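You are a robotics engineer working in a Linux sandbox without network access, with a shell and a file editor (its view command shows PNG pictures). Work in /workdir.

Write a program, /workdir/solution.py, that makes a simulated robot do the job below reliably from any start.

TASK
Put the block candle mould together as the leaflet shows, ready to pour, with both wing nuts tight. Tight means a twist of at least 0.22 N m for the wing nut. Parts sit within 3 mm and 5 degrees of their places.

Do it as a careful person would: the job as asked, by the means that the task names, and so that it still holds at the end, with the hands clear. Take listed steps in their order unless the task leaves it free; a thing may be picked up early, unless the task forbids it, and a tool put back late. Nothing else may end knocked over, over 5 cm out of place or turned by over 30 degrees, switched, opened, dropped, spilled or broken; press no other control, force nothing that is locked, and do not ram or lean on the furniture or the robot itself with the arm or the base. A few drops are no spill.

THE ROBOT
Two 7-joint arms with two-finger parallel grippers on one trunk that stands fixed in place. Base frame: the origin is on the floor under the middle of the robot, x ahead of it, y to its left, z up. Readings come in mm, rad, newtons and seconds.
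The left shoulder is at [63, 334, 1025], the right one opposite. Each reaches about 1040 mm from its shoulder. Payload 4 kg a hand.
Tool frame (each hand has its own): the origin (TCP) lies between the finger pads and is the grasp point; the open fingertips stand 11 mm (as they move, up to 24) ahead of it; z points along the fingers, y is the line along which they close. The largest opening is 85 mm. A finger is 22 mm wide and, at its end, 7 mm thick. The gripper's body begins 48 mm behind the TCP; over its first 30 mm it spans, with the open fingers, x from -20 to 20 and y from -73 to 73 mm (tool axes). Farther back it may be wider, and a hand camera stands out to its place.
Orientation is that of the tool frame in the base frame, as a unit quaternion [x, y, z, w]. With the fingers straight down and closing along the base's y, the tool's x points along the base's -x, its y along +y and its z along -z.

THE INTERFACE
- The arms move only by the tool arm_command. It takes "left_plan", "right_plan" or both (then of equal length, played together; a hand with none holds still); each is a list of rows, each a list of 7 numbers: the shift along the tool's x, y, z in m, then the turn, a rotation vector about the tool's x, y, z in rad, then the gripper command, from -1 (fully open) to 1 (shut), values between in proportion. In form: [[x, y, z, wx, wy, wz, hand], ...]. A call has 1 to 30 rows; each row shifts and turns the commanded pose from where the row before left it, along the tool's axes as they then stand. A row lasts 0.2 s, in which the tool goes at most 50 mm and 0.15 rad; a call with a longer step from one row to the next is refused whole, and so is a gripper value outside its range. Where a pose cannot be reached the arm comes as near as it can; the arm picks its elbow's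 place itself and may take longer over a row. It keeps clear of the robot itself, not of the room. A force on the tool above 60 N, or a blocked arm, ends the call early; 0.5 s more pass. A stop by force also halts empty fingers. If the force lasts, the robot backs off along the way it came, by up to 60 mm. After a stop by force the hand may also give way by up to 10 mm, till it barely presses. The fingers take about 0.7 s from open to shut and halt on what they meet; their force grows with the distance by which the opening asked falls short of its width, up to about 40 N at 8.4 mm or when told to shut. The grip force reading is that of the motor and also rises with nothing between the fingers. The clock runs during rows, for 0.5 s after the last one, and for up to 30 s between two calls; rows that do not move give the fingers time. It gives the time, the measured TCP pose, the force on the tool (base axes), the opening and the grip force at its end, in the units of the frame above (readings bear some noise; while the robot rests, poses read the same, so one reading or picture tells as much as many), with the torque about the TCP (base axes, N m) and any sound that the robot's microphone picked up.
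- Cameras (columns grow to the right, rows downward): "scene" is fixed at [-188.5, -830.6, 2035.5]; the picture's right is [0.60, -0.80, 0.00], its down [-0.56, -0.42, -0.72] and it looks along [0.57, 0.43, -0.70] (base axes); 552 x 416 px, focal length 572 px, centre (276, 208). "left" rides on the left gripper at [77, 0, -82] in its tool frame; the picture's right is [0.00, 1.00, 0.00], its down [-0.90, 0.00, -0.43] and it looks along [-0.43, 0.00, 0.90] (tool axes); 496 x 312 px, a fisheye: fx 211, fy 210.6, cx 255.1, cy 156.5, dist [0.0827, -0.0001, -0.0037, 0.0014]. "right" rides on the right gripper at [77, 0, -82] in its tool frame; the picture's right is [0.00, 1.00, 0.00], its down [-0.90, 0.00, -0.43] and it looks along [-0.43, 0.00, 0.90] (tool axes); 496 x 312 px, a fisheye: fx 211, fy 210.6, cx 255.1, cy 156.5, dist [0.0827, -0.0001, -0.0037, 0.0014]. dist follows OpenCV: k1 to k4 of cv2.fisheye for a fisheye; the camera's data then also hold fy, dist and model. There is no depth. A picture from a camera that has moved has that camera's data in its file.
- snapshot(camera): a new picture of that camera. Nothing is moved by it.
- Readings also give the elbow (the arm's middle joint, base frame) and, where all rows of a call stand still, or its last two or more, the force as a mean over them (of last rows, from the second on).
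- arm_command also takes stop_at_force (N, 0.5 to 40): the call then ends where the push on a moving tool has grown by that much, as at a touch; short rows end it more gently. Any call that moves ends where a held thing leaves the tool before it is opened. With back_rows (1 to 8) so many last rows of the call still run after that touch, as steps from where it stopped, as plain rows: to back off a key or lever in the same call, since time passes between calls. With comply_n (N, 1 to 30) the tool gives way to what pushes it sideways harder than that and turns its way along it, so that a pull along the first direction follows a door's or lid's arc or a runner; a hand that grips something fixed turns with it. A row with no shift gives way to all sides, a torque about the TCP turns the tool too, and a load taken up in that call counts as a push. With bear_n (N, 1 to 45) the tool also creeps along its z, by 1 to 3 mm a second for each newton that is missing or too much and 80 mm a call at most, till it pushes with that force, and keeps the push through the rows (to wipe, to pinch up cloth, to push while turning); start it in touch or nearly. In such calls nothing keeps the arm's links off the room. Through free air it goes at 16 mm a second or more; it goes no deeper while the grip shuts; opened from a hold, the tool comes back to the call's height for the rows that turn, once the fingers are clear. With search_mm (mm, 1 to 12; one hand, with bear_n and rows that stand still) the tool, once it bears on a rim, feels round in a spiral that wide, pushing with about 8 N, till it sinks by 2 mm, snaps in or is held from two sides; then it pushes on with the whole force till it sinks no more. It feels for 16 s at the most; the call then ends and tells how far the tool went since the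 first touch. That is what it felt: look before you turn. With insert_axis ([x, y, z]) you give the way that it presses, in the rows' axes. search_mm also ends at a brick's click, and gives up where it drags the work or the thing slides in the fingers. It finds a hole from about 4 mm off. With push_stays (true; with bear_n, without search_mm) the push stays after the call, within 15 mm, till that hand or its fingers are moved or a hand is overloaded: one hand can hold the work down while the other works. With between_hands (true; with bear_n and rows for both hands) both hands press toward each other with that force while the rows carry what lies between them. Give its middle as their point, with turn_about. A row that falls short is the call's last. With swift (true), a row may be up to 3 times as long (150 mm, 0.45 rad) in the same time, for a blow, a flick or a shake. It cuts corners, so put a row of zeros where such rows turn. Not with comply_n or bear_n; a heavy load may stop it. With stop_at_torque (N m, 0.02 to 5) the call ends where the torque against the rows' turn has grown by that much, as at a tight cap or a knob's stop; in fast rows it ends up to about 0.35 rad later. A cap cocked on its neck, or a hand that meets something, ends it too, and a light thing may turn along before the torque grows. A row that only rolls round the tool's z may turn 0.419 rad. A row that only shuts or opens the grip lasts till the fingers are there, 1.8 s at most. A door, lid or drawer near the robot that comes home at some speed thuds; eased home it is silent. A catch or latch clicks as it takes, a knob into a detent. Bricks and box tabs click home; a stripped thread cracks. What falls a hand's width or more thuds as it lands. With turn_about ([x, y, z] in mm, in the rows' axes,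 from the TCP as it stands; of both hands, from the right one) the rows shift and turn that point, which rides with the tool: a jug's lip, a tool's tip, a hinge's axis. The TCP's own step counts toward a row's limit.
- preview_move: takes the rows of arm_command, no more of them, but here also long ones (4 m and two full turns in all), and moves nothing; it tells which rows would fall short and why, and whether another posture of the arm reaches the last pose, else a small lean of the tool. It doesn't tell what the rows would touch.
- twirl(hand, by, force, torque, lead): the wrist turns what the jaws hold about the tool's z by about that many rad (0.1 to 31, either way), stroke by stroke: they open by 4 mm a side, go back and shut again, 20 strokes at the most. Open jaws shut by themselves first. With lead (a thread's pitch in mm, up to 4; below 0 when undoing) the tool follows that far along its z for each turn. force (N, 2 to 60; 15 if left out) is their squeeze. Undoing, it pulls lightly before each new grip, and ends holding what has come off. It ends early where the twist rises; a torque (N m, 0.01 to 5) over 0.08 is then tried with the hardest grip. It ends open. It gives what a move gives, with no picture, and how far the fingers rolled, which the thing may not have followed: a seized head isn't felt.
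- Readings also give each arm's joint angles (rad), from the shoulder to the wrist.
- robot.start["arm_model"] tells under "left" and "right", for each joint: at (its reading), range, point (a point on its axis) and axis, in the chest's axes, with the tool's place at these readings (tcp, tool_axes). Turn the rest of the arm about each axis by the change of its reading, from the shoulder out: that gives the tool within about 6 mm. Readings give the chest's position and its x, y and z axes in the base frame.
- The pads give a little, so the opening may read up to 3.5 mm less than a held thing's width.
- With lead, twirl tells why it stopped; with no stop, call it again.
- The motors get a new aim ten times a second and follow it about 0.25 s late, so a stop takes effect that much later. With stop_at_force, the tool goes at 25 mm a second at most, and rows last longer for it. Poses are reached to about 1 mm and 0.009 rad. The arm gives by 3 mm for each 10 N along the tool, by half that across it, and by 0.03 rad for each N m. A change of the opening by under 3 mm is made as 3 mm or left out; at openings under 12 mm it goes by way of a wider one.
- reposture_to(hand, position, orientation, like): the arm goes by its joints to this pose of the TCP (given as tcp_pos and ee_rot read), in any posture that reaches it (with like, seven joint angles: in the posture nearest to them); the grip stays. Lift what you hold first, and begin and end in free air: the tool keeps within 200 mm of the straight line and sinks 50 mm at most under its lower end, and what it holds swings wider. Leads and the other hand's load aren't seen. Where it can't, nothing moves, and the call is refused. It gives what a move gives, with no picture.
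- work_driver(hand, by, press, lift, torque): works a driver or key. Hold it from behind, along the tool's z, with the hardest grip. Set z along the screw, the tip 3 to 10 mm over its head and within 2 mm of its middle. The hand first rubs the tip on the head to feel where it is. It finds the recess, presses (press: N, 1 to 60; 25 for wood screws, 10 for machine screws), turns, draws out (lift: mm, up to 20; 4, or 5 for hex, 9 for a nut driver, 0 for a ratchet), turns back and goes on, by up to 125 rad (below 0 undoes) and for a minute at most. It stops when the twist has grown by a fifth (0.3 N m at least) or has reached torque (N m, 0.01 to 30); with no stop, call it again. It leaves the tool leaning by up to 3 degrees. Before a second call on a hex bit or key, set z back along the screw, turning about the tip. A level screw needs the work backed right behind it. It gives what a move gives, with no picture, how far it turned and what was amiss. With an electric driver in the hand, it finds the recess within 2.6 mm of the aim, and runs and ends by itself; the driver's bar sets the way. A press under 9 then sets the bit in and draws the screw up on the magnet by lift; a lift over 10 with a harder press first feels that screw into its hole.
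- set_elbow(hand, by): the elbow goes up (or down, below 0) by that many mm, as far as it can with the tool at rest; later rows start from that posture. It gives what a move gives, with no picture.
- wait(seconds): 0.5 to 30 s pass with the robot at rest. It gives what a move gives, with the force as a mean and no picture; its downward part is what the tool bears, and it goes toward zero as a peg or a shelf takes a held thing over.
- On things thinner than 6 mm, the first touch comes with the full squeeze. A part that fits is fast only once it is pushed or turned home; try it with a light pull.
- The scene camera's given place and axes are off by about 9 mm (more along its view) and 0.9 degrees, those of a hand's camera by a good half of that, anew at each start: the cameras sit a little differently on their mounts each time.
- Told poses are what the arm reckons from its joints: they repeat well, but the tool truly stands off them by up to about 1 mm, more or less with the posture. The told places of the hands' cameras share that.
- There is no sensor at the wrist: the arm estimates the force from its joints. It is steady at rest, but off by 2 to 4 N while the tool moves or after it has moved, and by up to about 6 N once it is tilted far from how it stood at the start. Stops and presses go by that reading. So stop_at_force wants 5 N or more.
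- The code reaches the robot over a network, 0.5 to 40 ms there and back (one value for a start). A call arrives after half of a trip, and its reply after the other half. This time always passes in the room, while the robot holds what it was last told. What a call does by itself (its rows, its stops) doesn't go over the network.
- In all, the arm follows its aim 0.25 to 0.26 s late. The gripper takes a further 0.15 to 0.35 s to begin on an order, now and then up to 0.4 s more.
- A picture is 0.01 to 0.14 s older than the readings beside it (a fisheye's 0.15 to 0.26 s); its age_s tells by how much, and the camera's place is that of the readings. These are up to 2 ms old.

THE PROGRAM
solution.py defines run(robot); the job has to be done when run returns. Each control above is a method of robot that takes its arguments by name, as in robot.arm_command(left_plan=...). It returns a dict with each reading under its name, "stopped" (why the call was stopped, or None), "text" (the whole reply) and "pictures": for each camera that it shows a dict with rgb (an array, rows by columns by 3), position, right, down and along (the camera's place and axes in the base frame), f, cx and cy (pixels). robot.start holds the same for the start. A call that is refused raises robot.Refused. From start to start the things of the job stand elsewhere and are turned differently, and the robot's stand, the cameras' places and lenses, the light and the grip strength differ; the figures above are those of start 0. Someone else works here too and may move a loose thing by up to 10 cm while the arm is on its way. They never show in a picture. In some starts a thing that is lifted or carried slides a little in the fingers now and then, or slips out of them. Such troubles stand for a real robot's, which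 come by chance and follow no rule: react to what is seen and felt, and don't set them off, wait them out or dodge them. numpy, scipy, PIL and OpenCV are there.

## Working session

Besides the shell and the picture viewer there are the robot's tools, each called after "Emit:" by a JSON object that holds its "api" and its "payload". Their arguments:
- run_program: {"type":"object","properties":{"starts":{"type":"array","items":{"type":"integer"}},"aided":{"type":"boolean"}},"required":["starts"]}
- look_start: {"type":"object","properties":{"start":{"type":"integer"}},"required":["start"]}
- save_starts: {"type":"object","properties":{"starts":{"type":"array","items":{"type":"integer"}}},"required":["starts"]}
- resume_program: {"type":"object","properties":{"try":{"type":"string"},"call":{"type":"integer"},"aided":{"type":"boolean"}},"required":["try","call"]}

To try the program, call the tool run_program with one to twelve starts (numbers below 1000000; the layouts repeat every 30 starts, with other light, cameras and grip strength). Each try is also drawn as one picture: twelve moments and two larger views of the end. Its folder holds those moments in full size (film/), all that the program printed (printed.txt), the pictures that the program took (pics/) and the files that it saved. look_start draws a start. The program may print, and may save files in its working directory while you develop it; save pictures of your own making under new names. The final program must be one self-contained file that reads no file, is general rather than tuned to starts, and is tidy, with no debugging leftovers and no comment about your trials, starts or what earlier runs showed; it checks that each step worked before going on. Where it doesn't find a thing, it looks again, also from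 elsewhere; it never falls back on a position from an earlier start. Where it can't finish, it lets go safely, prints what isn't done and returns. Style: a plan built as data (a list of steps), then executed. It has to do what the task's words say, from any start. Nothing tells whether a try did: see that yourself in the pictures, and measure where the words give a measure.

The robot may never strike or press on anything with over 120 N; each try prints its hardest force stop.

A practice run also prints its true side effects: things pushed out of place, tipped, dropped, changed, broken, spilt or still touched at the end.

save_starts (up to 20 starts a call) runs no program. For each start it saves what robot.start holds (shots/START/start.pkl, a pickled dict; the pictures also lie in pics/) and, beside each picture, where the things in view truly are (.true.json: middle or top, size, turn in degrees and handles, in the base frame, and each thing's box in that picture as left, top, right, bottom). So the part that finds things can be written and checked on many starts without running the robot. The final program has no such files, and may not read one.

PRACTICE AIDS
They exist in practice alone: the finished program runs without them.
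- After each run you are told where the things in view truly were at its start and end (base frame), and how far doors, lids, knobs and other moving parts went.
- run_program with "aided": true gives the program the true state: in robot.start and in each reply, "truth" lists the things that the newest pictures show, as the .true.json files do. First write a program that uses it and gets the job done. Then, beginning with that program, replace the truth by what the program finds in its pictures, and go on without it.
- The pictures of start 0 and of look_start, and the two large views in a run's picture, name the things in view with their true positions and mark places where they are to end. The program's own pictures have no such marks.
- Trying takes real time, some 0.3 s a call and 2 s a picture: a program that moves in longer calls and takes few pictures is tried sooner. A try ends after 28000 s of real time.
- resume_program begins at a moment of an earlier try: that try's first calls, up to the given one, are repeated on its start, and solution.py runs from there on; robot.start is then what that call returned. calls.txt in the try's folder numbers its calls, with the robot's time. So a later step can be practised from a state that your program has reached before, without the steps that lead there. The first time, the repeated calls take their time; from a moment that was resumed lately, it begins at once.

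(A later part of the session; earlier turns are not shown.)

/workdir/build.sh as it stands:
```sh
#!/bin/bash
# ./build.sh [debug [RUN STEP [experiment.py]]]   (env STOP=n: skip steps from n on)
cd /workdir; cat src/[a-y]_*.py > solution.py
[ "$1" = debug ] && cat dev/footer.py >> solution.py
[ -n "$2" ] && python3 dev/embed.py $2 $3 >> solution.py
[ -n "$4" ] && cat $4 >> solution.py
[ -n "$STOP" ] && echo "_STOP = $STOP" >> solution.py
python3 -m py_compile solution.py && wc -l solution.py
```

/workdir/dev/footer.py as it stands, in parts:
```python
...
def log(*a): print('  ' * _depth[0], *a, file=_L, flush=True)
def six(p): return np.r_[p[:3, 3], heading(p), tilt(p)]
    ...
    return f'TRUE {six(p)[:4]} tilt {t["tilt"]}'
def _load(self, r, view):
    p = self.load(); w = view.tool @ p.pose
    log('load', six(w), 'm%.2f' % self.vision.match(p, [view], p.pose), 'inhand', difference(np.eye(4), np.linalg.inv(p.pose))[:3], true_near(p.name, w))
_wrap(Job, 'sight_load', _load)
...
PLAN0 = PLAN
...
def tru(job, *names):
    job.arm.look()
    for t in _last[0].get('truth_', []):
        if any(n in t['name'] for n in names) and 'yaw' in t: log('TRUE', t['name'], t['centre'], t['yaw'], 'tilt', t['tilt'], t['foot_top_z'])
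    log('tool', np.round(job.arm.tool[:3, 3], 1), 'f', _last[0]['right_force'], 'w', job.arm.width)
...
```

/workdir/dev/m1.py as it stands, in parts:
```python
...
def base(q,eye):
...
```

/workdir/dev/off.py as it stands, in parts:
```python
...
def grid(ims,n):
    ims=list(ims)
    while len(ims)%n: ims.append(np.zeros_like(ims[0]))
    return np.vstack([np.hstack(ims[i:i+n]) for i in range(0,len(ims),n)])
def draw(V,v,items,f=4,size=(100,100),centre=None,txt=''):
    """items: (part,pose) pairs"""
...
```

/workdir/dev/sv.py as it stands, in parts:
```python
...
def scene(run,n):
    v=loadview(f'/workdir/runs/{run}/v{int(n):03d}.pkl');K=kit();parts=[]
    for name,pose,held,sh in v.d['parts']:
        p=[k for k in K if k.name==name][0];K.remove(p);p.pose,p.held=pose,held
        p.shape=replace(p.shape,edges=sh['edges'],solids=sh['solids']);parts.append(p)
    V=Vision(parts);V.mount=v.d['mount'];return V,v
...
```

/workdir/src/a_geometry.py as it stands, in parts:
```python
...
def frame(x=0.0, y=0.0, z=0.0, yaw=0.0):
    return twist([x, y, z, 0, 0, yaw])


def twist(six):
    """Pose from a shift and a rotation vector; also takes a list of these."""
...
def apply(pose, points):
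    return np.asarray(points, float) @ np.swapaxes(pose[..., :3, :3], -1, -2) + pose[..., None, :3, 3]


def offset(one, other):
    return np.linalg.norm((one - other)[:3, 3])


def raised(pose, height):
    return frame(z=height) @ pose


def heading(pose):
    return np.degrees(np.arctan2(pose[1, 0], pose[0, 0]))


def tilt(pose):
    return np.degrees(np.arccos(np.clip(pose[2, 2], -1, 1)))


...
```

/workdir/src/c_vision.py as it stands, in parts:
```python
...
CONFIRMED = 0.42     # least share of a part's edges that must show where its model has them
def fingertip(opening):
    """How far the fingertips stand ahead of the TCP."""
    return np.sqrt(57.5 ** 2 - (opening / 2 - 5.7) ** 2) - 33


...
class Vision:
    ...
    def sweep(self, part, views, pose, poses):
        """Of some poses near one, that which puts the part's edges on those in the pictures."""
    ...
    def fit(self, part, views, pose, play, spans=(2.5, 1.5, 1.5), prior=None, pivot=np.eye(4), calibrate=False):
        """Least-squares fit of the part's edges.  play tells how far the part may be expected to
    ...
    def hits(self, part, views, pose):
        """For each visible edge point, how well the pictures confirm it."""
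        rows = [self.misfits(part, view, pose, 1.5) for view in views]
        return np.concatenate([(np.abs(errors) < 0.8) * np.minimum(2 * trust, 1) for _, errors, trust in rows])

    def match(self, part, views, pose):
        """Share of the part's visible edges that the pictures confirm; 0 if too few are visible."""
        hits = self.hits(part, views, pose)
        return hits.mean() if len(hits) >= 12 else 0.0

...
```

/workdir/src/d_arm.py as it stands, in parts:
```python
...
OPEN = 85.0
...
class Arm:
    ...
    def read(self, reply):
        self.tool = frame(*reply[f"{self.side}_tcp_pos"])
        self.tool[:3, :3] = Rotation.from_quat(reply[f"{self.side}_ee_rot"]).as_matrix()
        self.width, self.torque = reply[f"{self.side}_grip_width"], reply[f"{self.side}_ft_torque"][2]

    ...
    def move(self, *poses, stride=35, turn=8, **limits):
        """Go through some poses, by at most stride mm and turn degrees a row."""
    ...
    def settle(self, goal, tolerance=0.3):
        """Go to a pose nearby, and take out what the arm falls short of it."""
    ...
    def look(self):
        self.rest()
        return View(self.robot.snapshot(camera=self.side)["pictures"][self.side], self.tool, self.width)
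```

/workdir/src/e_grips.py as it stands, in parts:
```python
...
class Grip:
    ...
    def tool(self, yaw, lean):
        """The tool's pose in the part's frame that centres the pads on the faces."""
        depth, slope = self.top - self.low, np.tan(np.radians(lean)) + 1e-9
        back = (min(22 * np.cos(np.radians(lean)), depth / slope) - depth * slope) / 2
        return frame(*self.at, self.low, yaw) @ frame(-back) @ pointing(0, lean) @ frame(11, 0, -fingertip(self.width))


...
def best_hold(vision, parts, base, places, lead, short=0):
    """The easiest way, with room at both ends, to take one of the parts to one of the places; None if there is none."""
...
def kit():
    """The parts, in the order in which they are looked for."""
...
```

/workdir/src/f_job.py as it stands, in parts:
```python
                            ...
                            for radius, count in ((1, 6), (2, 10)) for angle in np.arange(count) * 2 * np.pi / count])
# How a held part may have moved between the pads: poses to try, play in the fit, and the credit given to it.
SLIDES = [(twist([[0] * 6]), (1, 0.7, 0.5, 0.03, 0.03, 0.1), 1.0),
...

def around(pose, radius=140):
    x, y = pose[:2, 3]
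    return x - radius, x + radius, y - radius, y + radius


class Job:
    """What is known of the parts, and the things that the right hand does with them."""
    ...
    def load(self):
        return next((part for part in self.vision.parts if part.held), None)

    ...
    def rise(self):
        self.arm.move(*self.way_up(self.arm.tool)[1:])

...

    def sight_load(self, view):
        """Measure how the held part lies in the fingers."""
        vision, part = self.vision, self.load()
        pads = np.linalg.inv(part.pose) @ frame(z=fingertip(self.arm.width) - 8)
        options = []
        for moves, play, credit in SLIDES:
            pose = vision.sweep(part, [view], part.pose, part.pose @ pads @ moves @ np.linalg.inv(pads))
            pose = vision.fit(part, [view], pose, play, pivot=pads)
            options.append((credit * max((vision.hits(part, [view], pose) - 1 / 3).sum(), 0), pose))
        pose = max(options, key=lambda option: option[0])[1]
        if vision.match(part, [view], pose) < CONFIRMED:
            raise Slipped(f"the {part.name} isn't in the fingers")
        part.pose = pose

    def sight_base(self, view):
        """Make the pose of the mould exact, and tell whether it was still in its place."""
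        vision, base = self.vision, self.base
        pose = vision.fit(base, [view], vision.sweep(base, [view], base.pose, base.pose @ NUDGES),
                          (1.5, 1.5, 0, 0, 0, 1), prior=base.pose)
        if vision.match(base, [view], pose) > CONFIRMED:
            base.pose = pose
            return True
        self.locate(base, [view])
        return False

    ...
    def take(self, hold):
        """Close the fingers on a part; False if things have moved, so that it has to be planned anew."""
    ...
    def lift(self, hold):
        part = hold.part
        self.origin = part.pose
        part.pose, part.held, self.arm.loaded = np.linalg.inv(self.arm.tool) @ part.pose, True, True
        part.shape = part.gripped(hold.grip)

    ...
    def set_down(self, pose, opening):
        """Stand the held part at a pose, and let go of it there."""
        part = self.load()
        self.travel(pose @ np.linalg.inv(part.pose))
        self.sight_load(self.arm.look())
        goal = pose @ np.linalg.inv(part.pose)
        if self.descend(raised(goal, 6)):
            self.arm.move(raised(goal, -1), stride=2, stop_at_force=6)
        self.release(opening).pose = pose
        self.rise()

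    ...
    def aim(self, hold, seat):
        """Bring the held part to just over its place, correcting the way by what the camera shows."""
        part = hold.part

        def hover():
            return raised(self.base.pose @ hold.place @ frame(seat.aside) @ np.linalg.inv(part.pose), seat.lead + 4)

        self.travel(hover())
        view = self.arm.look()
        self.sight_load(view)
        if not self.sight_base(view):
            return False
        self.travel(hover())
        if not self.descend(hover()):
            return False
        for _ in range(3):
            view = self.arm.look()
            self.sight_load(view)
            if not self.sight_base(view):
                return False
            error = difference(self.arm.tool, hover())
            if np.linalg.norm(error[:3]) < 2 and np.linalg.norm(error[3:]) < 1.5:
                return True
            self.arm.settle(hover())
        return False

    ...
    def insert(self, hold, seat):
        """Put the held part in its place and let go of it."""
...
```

View /workdir/view/a.png

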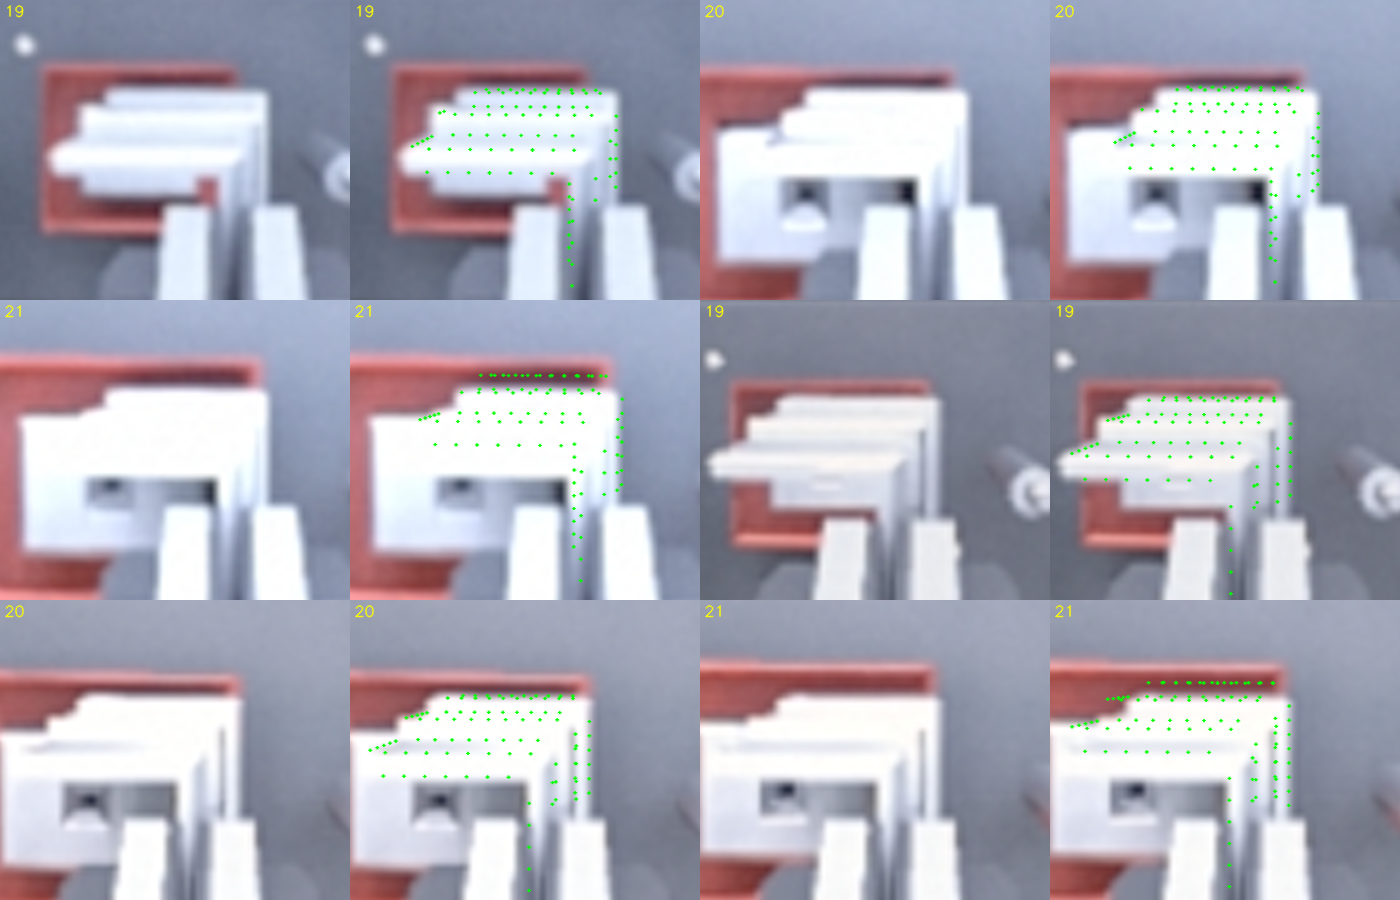

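```bash
cd /workdir && cat > dev/t13.py <<'EOF'
"""true movement of held parts in the tool frame"""
import sys;sys.path.insert(0,'/workdir/dev')
from sv import *
import re
C={'half':(14.25,0,45),'seal':(0,0,6),'wide band':(0,0,7),'narrow band':(0,0,7),'bridge':(0,0,5),'nut':(0,0,10.5),'pin':(0,0,56.5),'funnel':(0,0,33.5)}
def carries(run):
    """lists of view numbers: the last before the grasp, then those of sight_load; with flags for a contact before"""
    L=open(f'runs/{run}/log.txt').read().split('\n');out=[];last=None;cur=None;touch=0
    for l in L:
        m=re.search(r'view (\d+) call',l)
        if m: last=int(m[1])
        if '>take' in l: cur=None;name=l.split('>take ')[1].split(' w')[0] if 'wide' not in l else 'wide band'
        if re.match(r'\s*= True \[.*\] w ',l): cur=[name,last,[]];out.append(cur);touch=0
        if '>lower' in l: touch=1
        if '>sight_load' in l and cur: cur[2].append((last,touch))
    return [c for c in out if c[2]]
def true_in(v,name,near):
    T=[t for t in v.truth if name.split()[0] in t['name'] and 'yaw' in t]
    return min(T,key=lambda t:np.linalg.norm(near-t['centre'])) if T else None
if __name__=='__main__':
  for run in sys.argv[1:]:
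    for name,n0,ns in carries(run):
        out=[];ref=None
        for n,touch in ns:
            if touch: break
            d=pickle.load(open(f'runs/{run}/v{n:03d}.pkl','rb'));T=np.eye(4);T[:3,:3]=d['R'];T[:3,3]=d['p']
            pose=[p for p in d['parts'] if p[2]][0][1];c=apply(T@pose,[C[name]])[0]
            if ref is None: ref=apply(pose,[C[name]])[0]
            t=true_in(types.SimpleNamespace(truth=d['truth']),name,c)
            if t: out.append((apply(np.linalg.inv(T),[t['centre']])[0]-ref,t['tilt']))
        if any(np.linalg.norm(o[0])>2.2 or o[1]>1 for o in out): print(run[-7:],name,ns[0][0],[(np.round(o[0]).astype(int).tolist(),o[1]) for o in out])
EOF
python3 dev/t13.py $(ls runs | grep '^02[2-5]')
```

```text
_start4 seal 17 [([-139, 162, 99], 0)]
_start0 seal 13 [([-77, -162, 136], 0)]
_start0 seal 24 [([1, 0, 0], 0), ([0, 1, 1], 5)]
_start0 half 36 [([0, 0, 0], 0), ([-1, 0, 0], 11)]
_start4 seal 13 [([-1, -1, 0], 0), ([0, -1, 0], 2)]
_start4 half 19 [([-4, 0, 3], 1), ([-4, 1, 3], 0)]
_start7 seal 13 [([1, -1, 0], 0), ([0, 0, 0], 7)]
start22 wide band 41 [([-2, -1, 2], 4), ([-2, -1, 2], 5)]
_start4 wide band 32 [([-3, 0, 1], 3), ([-3, 0, 1], 3)]
_start7 half 19 [([0, 0, 0], 0), ([-3, -1, 6], 1), ([-1, 0, 6], 2)]
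_start1 half 25 [([0, -1, 0], 0), ([-3, -1, 4], 1)]
_start1 nut 66 [([-1, -2, -1], 0), ([-1, -2, 0], 0)]
_start1 pin 74 [([0, -1, 1], 1), ([0, -2, 1], 2)]
start18 nut 57 [([-2, 0, 0], 4), ([-2, -1, 1], 4)]
_start3 funnel 73 [([0, 0, 0], 1), ([0, 0, 1], 7), ([0, 0, 0], 7), ([3, 0, -1], 11), ([3, 0, -5], 8), ([3, 0, -5], 9)]
_start5 seal 37 [([3, 0, 1], 1), ([2, 1, 0], 0)]
_start5 narrow band 61 [([1, 2, 1], 0), ([2, 1, 1], 0)]
_start6 half 24 [([-2, 1, 4], 1), ([-1, 0, 3], 1)]
_start8 seal 13 [([2, 1, 1], 0), ([2, 0, 2], 0)]
_start9 half 35 [([-1, 0, 1], 1), ([-1, 0, 2], 0), ([-2, 0, 2], 1), ([-2, 0, 2], 1), ([-2, 0, 2], 1), ([-2, 0, 2], 4), ([-2, 0, 1], 4)]
```

```bash
cd /workdir && cat > dev/t9.py <<'EOF'
"""in-hand estimates against the truth: t9.py names RUN..."""
import sys;sys.path.insert(0,'/workdir/dev')
from t13 import *
names=sys.argv[1].split(',');E={}
for run in sys.argv[2:]:
    for name,n0,ns in carries(run):
        if name.split()[0] not in names and names!=['all']: continue
        V,v=scene(run,ns[0][0]);held=[i for i,p in enumerate(V.parts) if p.held][0];p=V.parts[held]
        V0,v0=scene(run,n0);q=V0.parts[held].pose;pose=np.linalg.inv(raised(v0.tool,-28))@q
        if offset(pose,p.pose)>12: pose=p.pose
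        out=[];bad=False
        for n,touch in ns[:8]:
            V,v=scene(run,n);p=V.parts[held];p.pose=pose;j=Job.__new__(Job);j.vision=V;j.arm=types.SimpleNamespace(width=v.d['w'])
            low=(v.tool@pose)[2,3]<1045
            try: r=j.sight_load(v,*([not low] if NEW else []))
            except Slipped: r='SLIP'
            pose=p.pose;w=v.tool@pose;c=apply(w,[C[name]])[0];t=true_in(v,name,c)
            if not t: continue
            e=c-t['centre'];E.setdefault(name,[]).append([np.hypot(*e[:2]),abs(e[2]),abs(tilt(w)-t['tilt']),r is False])
            flag=np.hypot(*e[:2])>1.9 or abs(e[2])>2.5 or abs(tilt(w)-t['tilt'])>2 or r in('SLIP',False);bad|=flag
            out.append('%d%s%s %s t%.0f/%d m%.2f%s'%(n,'lo' if low else 'HI','*'*touch,np.round(e).astype(int).tolist(),tilt(w),t['tilt'],V.match(p,[v],pose),' '+str(r) if r in('SLIP',False) else ''))
        if bad: print(run[1:3]+run[9:],name[:6],' | '.join(out).replace(', ',','))
for k,e in E.items(): e=np.array(e);print(k,len(e),'median',np.median(e,0)[:3],'90%',np.percentile(e,90,0)[:3],'redo',e[:,3].mean().round(2))
EOF
sed -i 's/^names=sys.argv/NEW=Job.sight_load.__code__.co_argcount>2\nnames=sys.argv/' dev/t9.py
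python3 - <<'EOF'
import re
s=open('src/f_job.py').read()
a=s.index('# How a held part may have moved');b=s.index('def around')
s=s[:a]+'''# How a held part may have moved between the pads: sinkings and turns to try, play in the fit, and the credit given to it.
SLIDES = [([0], [0], (1, 0.7, 0.5, 0.03, 0.03, 0.1), 1.0),
          (np.arange(-5, 9.1, 0.5), [0], (1, 0.7, 1, 0.03, 0.3, 0.1), 0.9),
          (range(-5, 10), range(-16, 17), (1.5, 0.7, 1.5, 0.3, 2, 0.5), 0.75)]


'''+s[b:]
a=s.index('    def sight_load');b=s.index('    def sight_base')
s=s[:a]+'''    def sight_load(self, view, afresh):
        """Measure how the held part lies in the fingers; afresh, allow for its having slid.  Tell whether it fits."""
        vision, part = self.vision, self.load()
        pads, down = frame(z=fingertip(self.arm.width) - 8), -view.tool[2, :3] * (1, 0, 1)
        options = []
        for sinkings, turnings, play, credit in SLIDES[:3 if afresh else 1]:
            moves = twist([(*sunk * down, 0, turn, 0) for sunk, turn in product(sinkings, turnings)])
            pose = vision.sweep(part, [view], part.pose, pads @ moves @ np.linalg.inv(pads) @ part.pose)
            pose = vision.fit(part, [view], pose, play, pivot=np.linalg.inv(part.pose) @ pads)
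            options.append((credit * max((vision.hits(part, [view], pose) - 1 / 3).sum(), 0), pose))
        pose = max(options, key=lambda option: option[0])[1]
        if vision.match(part, [view], pose) > CONFIRMED:
            part.pose = pose
            return True
        return False

'''+s[b:]
open('src/f_job.py','w').write(s)
EOF
python3 dev/t9.py all $(ls runs | grep '^02[45]') 2>&1 | cut -c1-330
```

```text
240 half 25HI [1,0,7] t1/0 m0.75 | 26lo [0,1,6] t1/1 m0.81
240 pin 68HI [-11,-4,-5] t10/1 m0.81 | 69lo [-11,-3,-5] t10/1 m0.81 | 70HI* [-11,-4,-4] t10/1 m0.77 | 71lo* [-11,-4,-4] t10/1 m0.73
2413 seal 13HI [0,0,-4] t1/0 m0.82 | 14lo [0,1,-3] t0/0 m0.61
242 seal 13HI [0,0,-1] t7/0 m0.96 | 14lo [0,0,-1] t7/0 m0.95
2422 seal 23HI [-1,0,1] t10/0 m0.80 | 24lo [-1,0,0] t9/0 m0.78
2422 half 35HI [0,0,-4] t0/1 m0.75 | 36lo [0,0,-4] t0/1 m0.61
2422 wide b 41HI [0,-1,1] t1/4 m0.73 | 42lo [0,-1,1] t0/5 m0.80 | 43HI* [0,-1,2] t0/5 m0.73 | 44lo* [0,0,1] t1/4 m0.84
2422 narrow 49HI [-1,0,-2] t7/1 m0.69 | 50lo [-1,-1,-1] t7/0 m0.69
2422 pin 84HI [-1,-1,-4] t0/1 m0.80 | 85lo [-1,0,-4] t0/1 m0.84
244 wide b 32HI [1,1,2] t0/3 m0.77 | 33lo [2,0,2] t0/3 m0.92
244 bridge 44HI [1,-1,1] t0/0 m0.79 | 45lo [1,-1,1] t0/0 m0.85 | 46HI* [2,-1,2] t1/0 m0.78 | 47lo* [2,-1,2] t1/0 m0.83
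247 half 19HI [0,1,4] t1/0 m0.59 | 20lo [-1,0,10] t1/1 m0.59 | 21lo [-3,0,10] t1/2 m0.56 | 22HI* [-1,1,9] t2/2 m0.61 | 23lo* [0,1,9] t2/2 m0.52 | 24HI* [0,0,10] t2/2 m0.56 | 25lo* [1,0,10] t1/2 m0.47 | 26lo* [1,0,10] t1/2 m0.60
251 half 19HI [1,-2,-9] t0/0 m0.90 | 20lo [0,-1,-9] t0/0 m0.88
251 half 25HI [0,-1,4] t0/0 m0.93 | 26lo [0,-1,9] t1/1 m0.66
251 narrow 39HI [0,-1,1] t0/0 m0.80 | 40lo [0,-1,1] t1/0 m0.84 | 41lo [1,-2,1] t1/0 m0.82
251 pin 74HI [0,-1,1] t1/1 m0.64 | 75lo [0,-2,1] t0/2 m0.82
2510 funnel 84HI [0,0,3] t1/0 m0.78 | 85lo [0,0,3] t0/0 m0.76 | 86HI* [0,0,3] t1/0 m0.74 | 87lo* [-1,0,3] t1/0 m0.76
2514 half 19HI [-1,0,6] t0/0 m0.69 | 20lo [-1,0,7] t1/0 m0.54
2518 seal 13HI [0,-2,2] t0/0 m0.87 | 14lo [1,-2,2] t0/0 m0.66
2518 half 28HI [5,6,-8] t6/0 m0.64 | 29lo [4,6,-8] t6/0 m0.40 False | 30lo [4,6,-8] t6/0 m0.42
2518 nut 57HI [0,0,1] t0/4 m0.89 | 58lo [0,-1,2] t0/4 m0.88
252 seal 13HI [0,1,2] t0/0 m0.83 | 14lo [1,1,3] t0/0 m0.83
252 half 19HI [0,1,-3] t0/0 m0.72 | 20lo [0,2,-3] t0/0 m0.69
252 bridge 64HI [0,-1,1] t1/0 m0.63 | 65lo [0,-1,1] t0/0 m0.53 | 66HI* [0,0,1] t1/3 m0.59 | 67lo* [0,0,0] t1/3 m0.63
253 funnel 73HI [-5,0,1] t8/1 m0.77 | 74lo [-5,0,1] t1/7 m0.73 | 75lo [-5,-1,0] t1/7 m0.72 | 76lo [-8,0,-3] t1/11 m0.68 | 77HI [-6,0,-1] t2/8 m0.67 | 78lo [-6,0,-1] t1/9 m0.66 | 79HI* [-6,-1,-1] t1/8 m0.69 | 80lo* [-6,-1,-1] t2/7 m0.69
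256 half 24HI [1,1,5] t0/1 m0.72 | 25lo [0,0,4] t0/1 m0.77
256 half 30HI [1,1,3] t0/0 m0.71 | 31lo [0,1,3] t1/0 m0.74 | 32lo [1,2,4] t0/0 m0.72
256 funnel 79HI [0,1,3] t0/0 m0.77 | 80lo [-1,0,3] t0/0 m0.73
259 seal 13HI [0,0,3] t0/0 m0.86 | 14lo [0,0,2] t0/0 m0.86
259 half 35HI [0,0,1] t1/1 m0.78 | 36lo [0,0,1] t0/0 m0.66 | 37lo [1,0,2] t1/1 m0.66 | 38lo [1,0,2] t1/1 m0.55 | 39HI [1,-1,2] t1/1 m0.82 | 40lo [1,0,2] t4/4 m0.78 | 41lo [1,0,2] t4/4 m0.59 | 42HI* [1,-1,3] t4/4 m0.69
seal 33 median [0.75 1.53 0.42] 90% [1.48 2.55 6.14] redo 0.0
half 85 median [0.93 0.96 0.41] 90% [1.64 8.77 0.79] redo 0.01
wide band 33 median [0.71 1.48 0.35] 90% [1.61 2.01 3.31] redo 0.0
narrow band 32 median [0.8  1.06 0.55] 90% [1.27 1.72 1.8 ] redo 0.0
bridge 54 median [0.83 0.91 0.44] 90% [1.47 1.39 0.86] redo 0.0
nut 41 median [0.66 0.68 0.51] 90% [1.23 1.37 0.87] redo 0.0
pin 26 median [1.08 0.55 0.62] 90% [11.58  4.29  9.16] redo 0.0
funnel 20 median [1.26 1.75 0.76] 90% [6.1  3.25 7.44] redo 0.0
```

```bash
cd /workdir && cat > dev/t12.py <<'EOF'
import sys;sys.path.insert(0,'/workdir/dev')
from sv import *
run=sys.argv[1];ims=[]
for n in sys.argv[2:]:
    if '_' in n: run=n;continue
    V,v=scene(run,n);p=[p for p in V.parts if p.held][0]
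    ims+= [draw(V,v,[],3.4,(110,110),(255,180),f'{n}'),draw(V,v,[(p,p.pose)],3.4,(110,110),(255,180),f'{n}')]
cv2.imwrite('view/a.png',grid(ims,4))
EOF
python3 dev/t12.py 024_start0 68 69 025_start1 75 025_start3 73 74 76;  sed -n '/=== step 12 /,$p' runs/025_start3/log.txt | grep -v '>sight\|>update\|>locate\|base True' | sed "s/  */ /g" | cut -c1-140 | head -24
```

```text
 === step 12 call 553 t877.3
 >put funnel [call 553 t877.3]
 >take funnel w44.5 at(0, 0) lean20 c0.4 [call 553 t877.3]
 view 71 call 556 [ 719.9 -550.2 1068.9] j [-0.3 0.7 0.1 0.8 0. 1.3 -0.2]
 at [ 724.35 -552.58 930. -30. 0. ] TRUE [ 725. -553. 930. -103.] tilt 0
 = False
 view 72 call 561 [ 719.4 -549.9 1036.9] j [-0.3 0.7 0.1 0.9 0. 1.2 -0.2]
 = True [ 724.18 -552.76 930. -30. 0. ] w 46.1 TRUE [ 725. -553. 930. -103.] tilt 0
 >insert funnel w44.5 at(0, 0) lean20 c0.4 [call 566 t892.2]
 >aim funnel w44.5 at(0, 0) lean20 c0.4 [call 566 t892.2]
 view 73 call 569 [ 640.1 -253.5 1133.8] j [ 0.1 0.4 -0.1 1.1 0.1 1.3 -0.2]
 load [ 640.39 -254.1 1062.32 0.52 7.1 ] m0.92 inhand [-9.11 0.34 70.9 ] TRUE [ 645. -254. 1054. -73.] tilt 1
 view 74 call 573 [ 637. -252.6 1098.2] j [ 0.1 0.3 -0.1 1.4 0.1 0.9 -0.2]
 load [ 646.44 -252.6 1027.16 0.53 0.48] m0.88 inhand [-8.92 0.37 71.1 ] TRUE [ 648. -252. 1017. -73.] tilt 7
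 view 75 call 581 [ 636.7 -252.7 1098.1] j [ 0.1 0.3 -0.1 1.4 0.1 0.9 -0.2]
 load [ 645.59 -252.77 1027. 0.86 0.16] m0.85 inhand [-8.95 0.39 71.09] TRUE [ 647. -252. 1017. -72.] tilt 7
 view 76 call 587 [ 632.8 -251.4 1095.6] j [ 0.2 0.3 -0. 1.4 0.1 0.9 -0.3]
 load [ 641.44 -252.26 1025.24 -2.39 0.14] m0.87 inhand [-8.74 0.34 70.35] TRUE [ 645. -252. 1015. -75.] tilt 11
 = False
 >aim funnel w44.5 at(0, 0) lean20 c0.4 [call 594 t920.1]
 view 77 call 597 [ 636.8 -253.2 1125.8] j [ 0.1 0.3 -0.1 1.3 0.1 1. -0.2]
 load [ 644.84 -253.05 1056.08 0.78 0.42] m0.79 inhand [-8.41 0.31 69.68] TRUE [ 647. -253. 1049. -71.] tilt 8
 view 78 call 601 [ 637.3 -252. 1093.7] j [ 0.1 0.3 -0.1 1.4 0.1 0.9 -0.2]
 load [ 646.12 -252.23 1024.15 0.25 0.42] m0.77 inhand [-8.31 0.34 69.61] TRUE [ 648. -252. 1017. -71.] tilt 9
```

View /workdir/view/a.png

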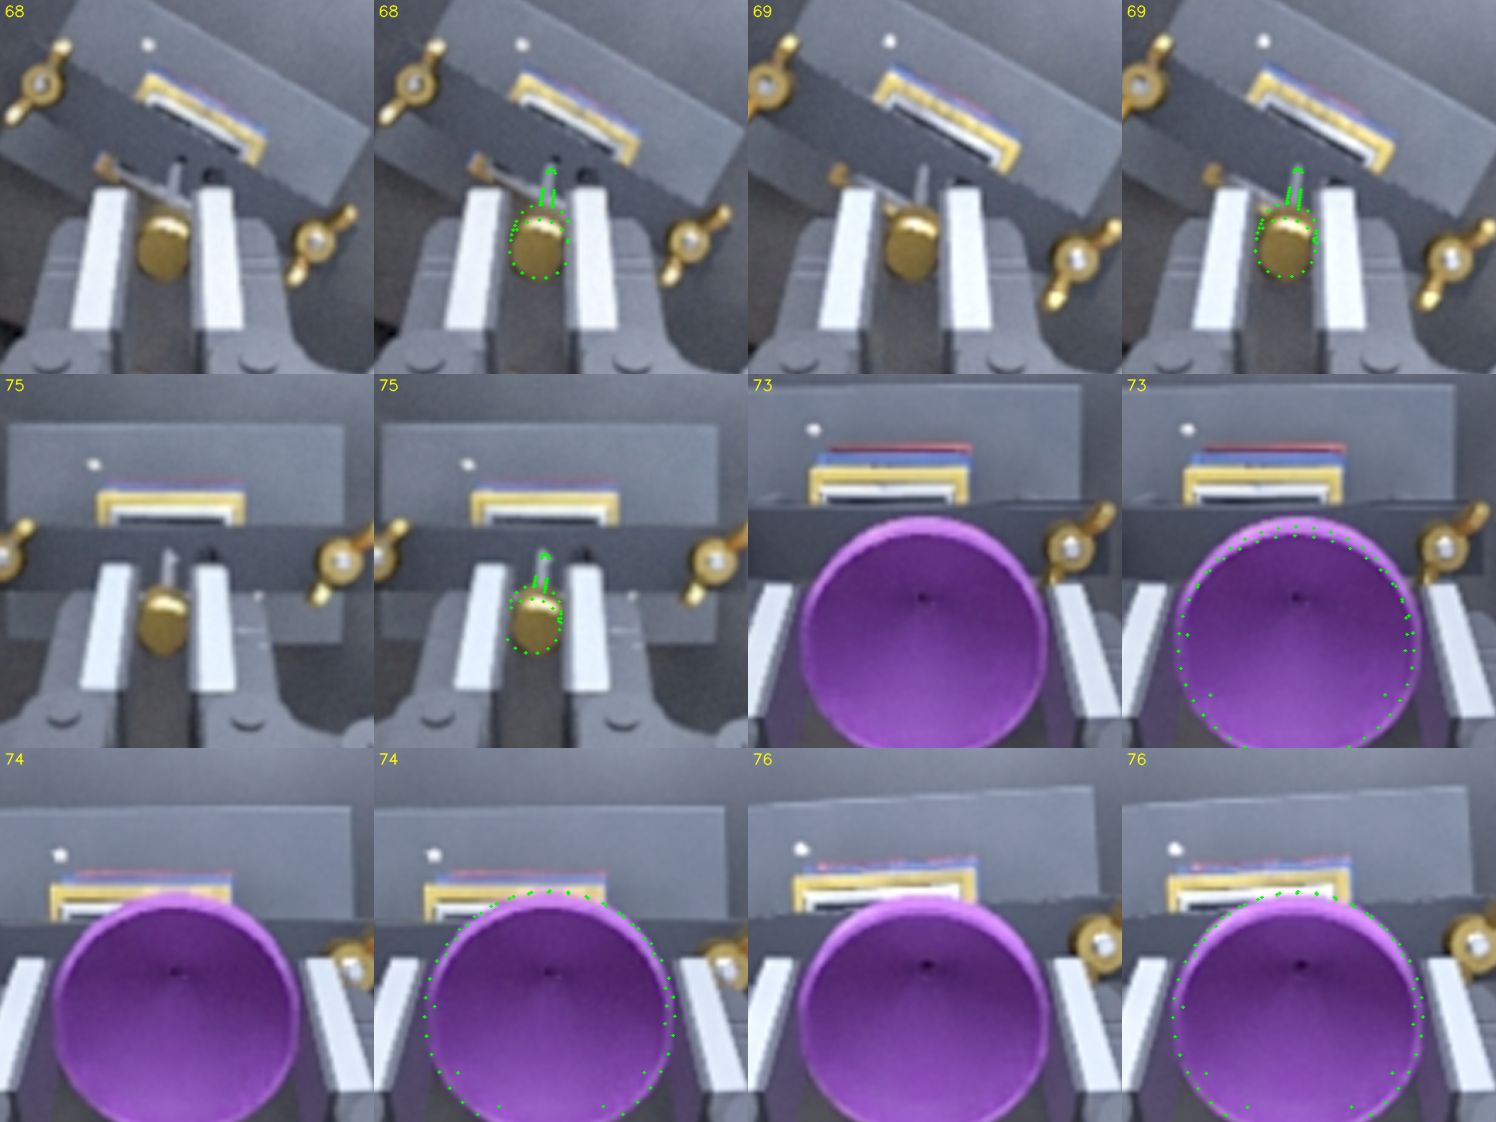

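```bash
cd /workdir && cat > dev/t14.py <<'EOF'
"""in-hand search with a disturbed prior: t14.py names"""
import sys;sys.path.insert(0,'/workdir/dev')
from t13 import *
import os
names=sys.argv[1].split(',');E={};K={p.name:p for p in kit()}
if not os.path.exists('dev/carry.pkl'):
    pickle.dump([(run,)+tuple(c) for run in sorted(os.listdir('runs')) if run[:3] in('024','025') for c in carries(run)],open('dev/carry.pkl','wb'))
def search(V,p,v,w,fam):
    pads,down=frame(z=fingertip(w)-8),-v.tool[2,:3]*(1,0,1);options=[]
    for sinkings,turnings,play,credit in fam:
        moves=twist([(*s*down,0,t,0) for s,t in product(sinkings,turnings)])
        pose=V.sweep(p,[v],p.pose,pads@moves@np.linalg.inv(pads)@p.pose)
        pose=V.fit(p,[v],pose,play,pivot=np.linalg.inv(p.pose)@pads)
        options.append((credit*max((V.hits(p,[v],pose)-1/3).sum(),0),pose))
    return max(options,key=lambda o:o[0])[1]
F=(1,.7,.5,.03,.03,.1);T=np.arange(-14,14.1,.5)
FAM={'firm':[([0],[0],F,1)],
     'turn':[([0],[0],F,1),([0],T,(.7,.7,.5,.03,.5,.1),.9)],
     'both':[([0],[0],F,1),([0],T,(.7,.7,.5,.03,.5,.1),.9),(range(-2,8),T[::2],(.7,.7,.7,.03,.5,.1),.8)]}
for run,name,n0,ns in pickle.load(open('dev/carry.pkl','rb')):
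    if name.split()[0] not in names and names!=['all']: continue
    V,v=scene(run,ns[0][0]);p=[p for p in V.parts if p.held][0]
    if name!='seal': p.shape=K[name].shape
    w=v.tool@p.pose;c=apply(w,[C[name]])[0];t=true_in(v,name,c)
    if not t or t['tilt']>1: continue
    true=np.linalg.inv(v.tool)@frame(*t['centre'],heading(w))@frame(*-np.array(C[name]))
    pads,down=frame(z=fingertip(v.d['w'])-8),-v.tool[2,:3]*(1,0,1)
    for sink,turn in ((0,0),(0,5),(0,-5),(-5,0),(-3,8)):
        for k,fam in FAM.items():
            p.pose=pads@twist([*sink*down,0,turn,0])@np.linalg.inv(pads)@true
            e=(v.tool@search(V,p,v,v.d['w'],fam)-v.tool@true)[:3,3]
            E.setdefault(name,{}).setdefault((sink,turn),{}).setdefault(k,[]).append((np.hypot(*e[:2]),abs(e[2])))
for name,a in E.items():
    print(name,len(a[0,0]['firm']))
    for d,b in a.items(): print('  ',d,' | '.join('%s xy %.1f bad %d z %.1f'%(k,np.median(np.array(e)[:,0]),(np.array(e)[:,0]>2.5).sum(),np.median(np.array(e)[:,1])) for k,e in b.items()))
EOF
time python3 dev/t14.py all
```

```text
seal 17
   (0, 0) firm xy 0.5 bad 0 z 0.8 | turn xy 0.7 bad 0 z 0.8 | both xy 0.7 bad 0 z 0.8
   (0, 5) firm xy 0.8 bad 0 z 1.4 | turn xy 0.7 bad 0 z 1.1 | both xy 0.7 bad 0 z 1.1
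   (0, -5) firm xy 1.0 bad 0 z 0.7 | turn xy 0.7 bad 0 z 0.8 | both xy 0.7 bad 0 z 0.8
   (-5, 0) firm xy 0.7 bad 0 z 2.6 | turn xy 0.6 bad 0 z 2.6 | both xy 0.6 bad 0 z 2.3
   (-3, 8) firm xy 1.3 bad 2 z 2.8 | turn xy 0.6 bad 0 z 2.1 | both xy 0.7 bad 0 z 1.8
half 29
   (0, 0) firm xy 0.6 bad 0 z 0.2 | turn xy 0.7 bad 2 z 0.2 | both xy 0.7 bad 4 z 0.2
   (0, 5) firm xy 7.9 bad 29 z 0.3 | turn xy 1.4 bad 13 z 0.1 | both xy 1.2 bad 11 z 0.1
   (0, -5) firm xy 7.5 bad 29 z 0.4 | turn xy 1.2 bad 13 z 0.3 | both xy 1.2 bad 13 z 0.3
   (-5, 0) firm xy 0.8 bad 0 z 5.1 | turn xy 0.8 bad 2 z 5.1 | both xy 0.8 bad 2 z 5.1
   (-3, 8) firm xy 12.5 bad 29 z 3.8 | turn xy 1.1 bad 10 z 3.0 | both xy 1.1 bad 10 z 3.0
wide band 11
   (0, 0) firm xy 0.7 bad 0 z 1.0 | turn xy 0.7 bad 0 z 1.0 | both xy 0.7 bad 0 z 1.0
   (0, 5) firm xy 1.3 bad 0 z 1.1 | turn xy 0.7 bad 0 z 1.0 | both xy 0.7 bad 0 z 1.2
   (0, -5) firm xy 1.1 bad 0 z 1.1 | turn xy 0.7 bad 0 z 1.0 | both xy 0.7 bad 0 z 1.2
   (-5, 0) firm xy 0.4 bad 0 z 2.0 | turn xy 0.5 bad 1 z 2.0 | both xy 0.7 bad 0 z 1.7
   (-3, 8) firm xy 1.4 bad 1 z 2.7 | turn xy 0.8 bad 0 z 1.3 | both xy 0.8 bad 0 z 1.3
narrow band 13
   (0, 0) firm xy 0.7 bad 0 z 0.6 | turn xy 0.7 bad 0 z 0.6 | both xy 0.7 bad 0 z 0.6
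   (0, 5) firm xy 1.1 bad 0 z 0.9 | turn xy 0.9 bad 0 z 0.4 | both xy 0.9 bad 0 z 0.4
   (0, -5) firm xy 1.1 bad 0 z 0.6 | turn xy 1.8 bad 2 z 0.4 | both xy 1.8 bad 2 z 0.4
   (-5, 0) firm xy 0.4 bad 0 z 2.4 | turn xy 0.4 bad 1 z 2.2 | both xy 0.6 bad 0 z 1.9
   (-3, 8) firm xy 1.6 bad 0 z 2.2 | turn xy 1.0 bad 0 z 1.5 | both xy 1.0 bad 0 z 1.5
bridge 13
   (0, 0) firm xy 0.6 bad 0 z 0.6 | turn xy 0.6 bad 0 z 0.6 | both xy 0.6 bad 0 z 0.6
   (0, 5) firm xy 1.3 bad 0 z 0.4 | turn xy 0.6 bad 0 z 0.4 | both xy 0.6 bad 0 z 0.4
   (0, -5) firm xy 1.2 bad 0 z 0.6 | turn xy 0.6 bad 0 z 0.4 | both xy 0.6 bad 0 z 0.4
   (-5, 0) firm xy 0.6 bad 0 z 5.2 | turn xy 0.8 bad 0 z 5.0 | both xy 0.6 bad 0 z 0.6
   (-3, 8) firm xy 1.6 bad 0 z 3.3 | turn xy 1.0 bad 0 z 2.3 | both xy 0.7 bad 0 z 0.9
nut 19
   (0, 0) firm xy 0.7 bad 0 z 0.1 | turn xy 0.8 bad 0 z 0.2 | both xy 0.8 bad 0 z 0.2
   (0, 5) firm xy 0.8 bad 0 z 0.2 | turn xy 0.9 bad 0 z 0.2 | both xy 0.9 bad 0 z 0.2
   (0, -5) firm xy 1.2 bad 0 z 0.5 | turn xy 1.2 bad 0 z 0.5 | both xy 1.2 bad 0 z 0.5
   (-5, 0) firm xy 0.5 bad 0 z 4.9 | turn xy 0.6 bad 0 z 4.9 | both xy 0.6 bad 0 z 4.9
   (-3, 8) firm xy 1.5 bad 1 z 2.9 | turn xy 1.1 bad 1 z 3.0 | both xy 1.1 bad 1 z 3.0
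pin 9
   (0, 0) firm xy 0.7 bad 0 z 0.1 | turn xy 0.8 bad 0 z 0.1 | both xy 0.8 bad 0 z 0.1
   (0, 5) firm xy 9.6 bad 9 z 0.5 | turn xy 3.3 bad 5 z 0.1 | both xy 2.5 bad 4 z 0.5
   (0, -5) firm xy 9.9 bad 9 z 0.2 | turn xy 10.1 bad 7 z 0.3 | both xy 10.1 bad 7 z 0.5
   (-5, 0) firm xy 0.6 bad 0 z 5.1 | turn xy 0.6 bad 0 z 5.1 | both xy 0.6 bad 0 z 5.1
   (-3, 8) firm xy 16.0 bad 9 z 4.3 | turn xy 1.8 bad 3 z 3.0 | both xy 1.8 bad 3 z 3.1
funnel 6
   (0, 0) firm xy 0.5 bad 0 z 0.5 | turn xy 6.8 bad 3 z 0.7 | both xy 6.6 bad 3 z 0.7
   (0, 5) firm xy 6.1 bad 6 z 1.3 | turn xy 10.5 bad 5 z 0.8 | both xy 10.5 bad 5 z 0.8
   (0, -5) firm xy 6.4 bad 6 z 0.8 | turn xy 6.4 bad 6 z 0.8 | both xy 6.4 bad 6 z 0.8
   (-5, 0) firm xy 0.7 bad 0 z 4.4 | turn xy 0.7 bad 0 z 4.4 | both xy 0.7 bad 1 z 4.2
   (-3, 8) firm xy 9.9 bad 6 z 4.7 | turn xy 9.9 bad 6 z 4.7 | both xy 9.9 bad 6 z 4.7
real	1m7.535s
user	1m7.053s
sys	0m0.175s
```

```bash
cd /workdir && cat > dev/t15.py <<'EOF'
"""gaps at which the lowering was stopped"""
import re,sys,glob,pickle,numpy as np,collections
SEAT={'seal':916,'half':920,'wide':948,'narrow':982,'bridge':1010,'nut':1020,'pin':923,'funnel':1006};R=collections.defaultdict(list)
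for f in sorted(sum((glob.glob(f'runs/{a}*/log.txt') for a in sys.argv[1:]),[])):
    cur=None;low=False
    for l in open(f):
        if '>take' in l: name=l.split('>take ')[1].split()[0];cur=None
        m=re.search(r'view \d+ call \d+ \[(.*?)\]',l)
        if m: tz=float(m[1].split()[2])
        m=re.search(r'load \[(.*?)\]',l)
        if m and 'sight' not in l: dz=tz-float(m[1].split()[2])
        if '>lower' in l:
            low=True
            if cur is None: cur=[];R[name].append((f.split('/')[1][1:].replace('_start',':'),cur))
            else: cur.append('/')
        elif low and 'play' in l: cur.append('%.0f'%(float(re.search(r'\[(.*?)\]',l)[1].split()[2])-dz-SEAT[name]))
        elif low and re.match(r'\s*(= |!!)',l): low=False;cur+=['ok']*('True' in l)
for k,v in R.items(): print(k,' | '.join(r+' '+','.join(c) for r,c in v if c!=['ok']),'; clean',sum(c==['ok'] for r,c in v))
EOF
python3 dev/t15.py 024 025 | cut -c1-1500
```

```text
seal 24:2 14 ; clean 15
half 24:22 2,ok | 24:7 7,/,14,7,8,8,8,8,7,/,ok | 25:1 5,ok | 25:18 8,/,ok | 25:6 3,ok | 25:8 7,/,14,7,7,8,7,8,8 | 25:9 8,/,7,8,7,8,7,7,7,/,8,/,ok | 25:9 9,9,9,9,9,9,9,/,3,ok ; clean 21
wide 24:22 22,/,22,23,19,19,ok | 24:4 4,ok | 25:1 34,/,33,35,34,ok | 25:14 2,ok | 25:18 35,/,ok | 25:2 1,ok | 25:5 0,ok ; clean 6
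narrow 24:7 26,/,ok | 25:18 1,ok | 25:2 1,ok | 25:5 26,/,26,ok ; clean 9
bridge 24:13 9,/,9,9,8,12,9,8,8,/,9,/,8,8,9,9,8,ok | 24:22 8,/,8,8,4,4,ok | 24:4 9,/,7,1,ok | 25:1 8,/,8,8,8,8,9,12,13,/,8,/,8,8,ok | 25:10 9,/,9,9,9,ok | 25:14 8,/,ok | 25:18 8,/,9,8,11,12,8,9,1,ok | 25:2 4,/,ok | 25:3 8,/,9,1,ok | 25:5 9,/,5,5,5,6,8 ; clean 3
nut 24:0 6,ok | 24:13 7,ok | 24:22 7,ok | 25:1 6,ok | 25:10 9,ok | 25:14 6,ok | 25:18 9,ok | 25:3 6,ok ; clean 12
pin 24:0 97,/,97,ok | 24:7 9,/,ok | 25:10 0,ok | 25:6 97,/,97,98,97,1,ok ; clean 5
funnel 25:10 14,/,ok | 25:14 4,ok | 25:3 17,17,17,17,17,17,17,/,17,/,17,17,18,17,4,ok | 25:6 3,ok ; clean 2
```

```bash
cd /workdir && python3 - <<'EOF'
s=open('src/f_job.py').read()
s=s.replace("self.sight_load(self.arm.look())","self.sight_load(self.arm.look(), True)")
s=s.replace("""        view = self.arm.look()
        self.sight_load(view)
        if not self.sight_base(view):
            return False
        self.travel""","""        view = self.arm.look()
        self.sight_load(view, True)
        if not self.sight_base(view):
            return False
        self.travel""").replace("            self.sight_load(view)\n","            self.sight_load(view, False)\n")
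open('src/f_job.py','w').write(s)
s=open('dev/footer.py').read()
s=s.replace("def _load(self, r, view):","def _load(self, r, view, *a):").replace("log('load', six(w)","log('load', r, six(w)")
open('dev/footer.py','w').write(s)
EOF
cat > dev/x4.py <<'EOF'
def _EXP(job):
    arm = job.arm; seat = PLAN0[8][3]; parts = [p for p in job.vision.parts if p.name == 'bridge']
    hold = best_hold(job.vision, parts, job.base.pose, seat.places, seat.lead)
    job.take(hold); job.lift(hold)
    for off, yaw, n, mm in (((0, 0), 0, 8, 2), ((.9, 0), 0, 8, 2), ((0, -.9), 0, 8, 2), ((-.7, .7), .5, 8, 2), ((0, .9), -.6, 12, 3), ((-.9, 0), 0, 6, 2), ((.6, .6), .8, 8, 3)):
        job.aim(hold, seat)
        goal = job.base.pose @ hold.place @ frame(*off, 0, yaw) @ np.linalg.inv(hold.part.pose)
        arm.settle(raised(goal, 25)); arm.move(raised(goal, -1.5), stride=2, stop_at_force=6)
        log('TRY', off, yaw, n, mm, 'gap', (arm.tool - goal)[:3, 3]); t = _last[0]['clock']
        try:
            d = arm.robot.arm_command(right_plan=[[0] * 6 + [float(1 - 2 * arm.opening / OPEN)]] * 3, bear_n=n, search_mm=mm, insert_axis=(-arm.tool[2, :3]).tolist())
            arm.read(d); log('REPLY', d['stopped'], [l for l in d['text'].split('\n') if ':' not in l[:22] or 'search' in l][:4], 'gap', (arm.tool - goal)[:3, 3], 'dt', d['clock'] - t)
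        except arm.robot.Refused as e: log('REFUSED', e)
        tru(job, 'bridge', 'base')
        arm.move(raised(arm.tool, 25), stride=4); job.rise()
EOF
cat dev/embed.py; ./build.sh debug 025_start1 8 dev/x4.py
```

```text
import sys,pickle,numpy as np
def plain(x):
    if isinstance(x,np.ndarray): return np.round(x,6).tolist()
    if isinstance(x,dict): return {k:plain(v) for k,v in x.items()}
    if isinstance(x,(list,tuple)): return [plain(v) for v in x]
    return float(x) if isinstance(x,np.floating) else x
d=pickle.load(open(f'/workdir/runs/{sys.argv[1]}/state{sys.argv[2]}.pkl','rb'))
print('_RESUME =',repr(plain(d)));print('resume at call',d['call'],file=sys.stderr)
1437 solution.pyresume at call 273
```

Emit:
{"api": "resume_program", "payload": {"try": "025_start1", "call": 273, "aided": true}}

```text
start 1: the program ran to its end; ended at 576 s after 137 calls; force stops 0; side effects: mould bridge is still touched; picture: runs/027_start1/film.png
truly, at the start (base frame, mm): mould base middle [612.0, -222.0, 967.0], turned -79.0 degrees; mould seal middle [637.0, -79.0, 906.0], turned -93.0 degrees; mould half middle [665.0, 23.0, 945.0], turned -100.0 degrees; mould half middle [672.0, 144.0, 945.0], turned 91.0 degrees; wide clamp band middle [536.0, -67.0, 907.0], turned -98.0 degrees; narrow clamp band middle [573.0, 58.0, 907.0], turned -89.0 degrees; mould bridge middle [582.0, -466.0, 921.0], turned -111.0 degrees; wick pin middle [730.0, -470.0, 968.0], turned -111.0 degrees; filling funnel middle [698.0, -554.0, 963.0], turned -111.0 degrees; wing nut middle [659.0, -447.0, 918.0], turned -119.0 degrees; wing nut middle [627.0, -532.0, 918.0], turned -103.0 degrees; leaflet middle [820.0, 89.0, 1033.0], turned -87.0 degrees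; fittings rack middle [647.0, -491.0, 922.0], turned -111.0 degrees
truly, at the end (base frame, mm): mould base middle [612.0, -222.0, 967.0], turned -79.0 degrees; mould seal middle [612.0, -223.0, 922.0], turned -79.0 degrees; mould half middle [614.0, -236.0, 965.0], turned -79.0 degrees; mould half middle [609.0, -208.0, 965.0], turned 101.0 degrees; wide clamp band middle [611.0, -222.0, 955.0], turned -79.0 degrees; narrow clamp band middle [611.0, -222.0, 989.0], turned -79.0 degrees; mould bridge middle [612.0, -221.0, 1062.0], turned -78.0 degrees; wick pin middle [730.0, -470.0, 968.0], turned -111.0 degrees; filling funnel middle [699.0, -554.0, 963.0], turned -111.0 degrees; wing nut middle [659.0, -447.0, 918.0], turned -119.0 degrees; wing nut middle [627.0, -532.0, 918.0], turned -103.0 degrees; top black chest drawer middle [649.0, -190.0, 765.0], slid to 0.0 (shut 0.0, open 353.0); fittings rack middle [647.0, -491.0, 922.0], turned -111.0 degrees; leaflet middle [820.0, 89.0, 1033.0], turned -87.0 degrees; block candle middle [860.0, -550.0, 944.0], turned -76.0 degrees
truly, parts that move: top black chest drawer slides from 0 (shut) to 353 (open) mm: 0 at the start, 0 to 0 on the way, 0 at the end; second black chest drawer slides from 0 (shut) to 353 (open) mm: 0 at the start, 0 to 0 on the way, 0 at the end
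```

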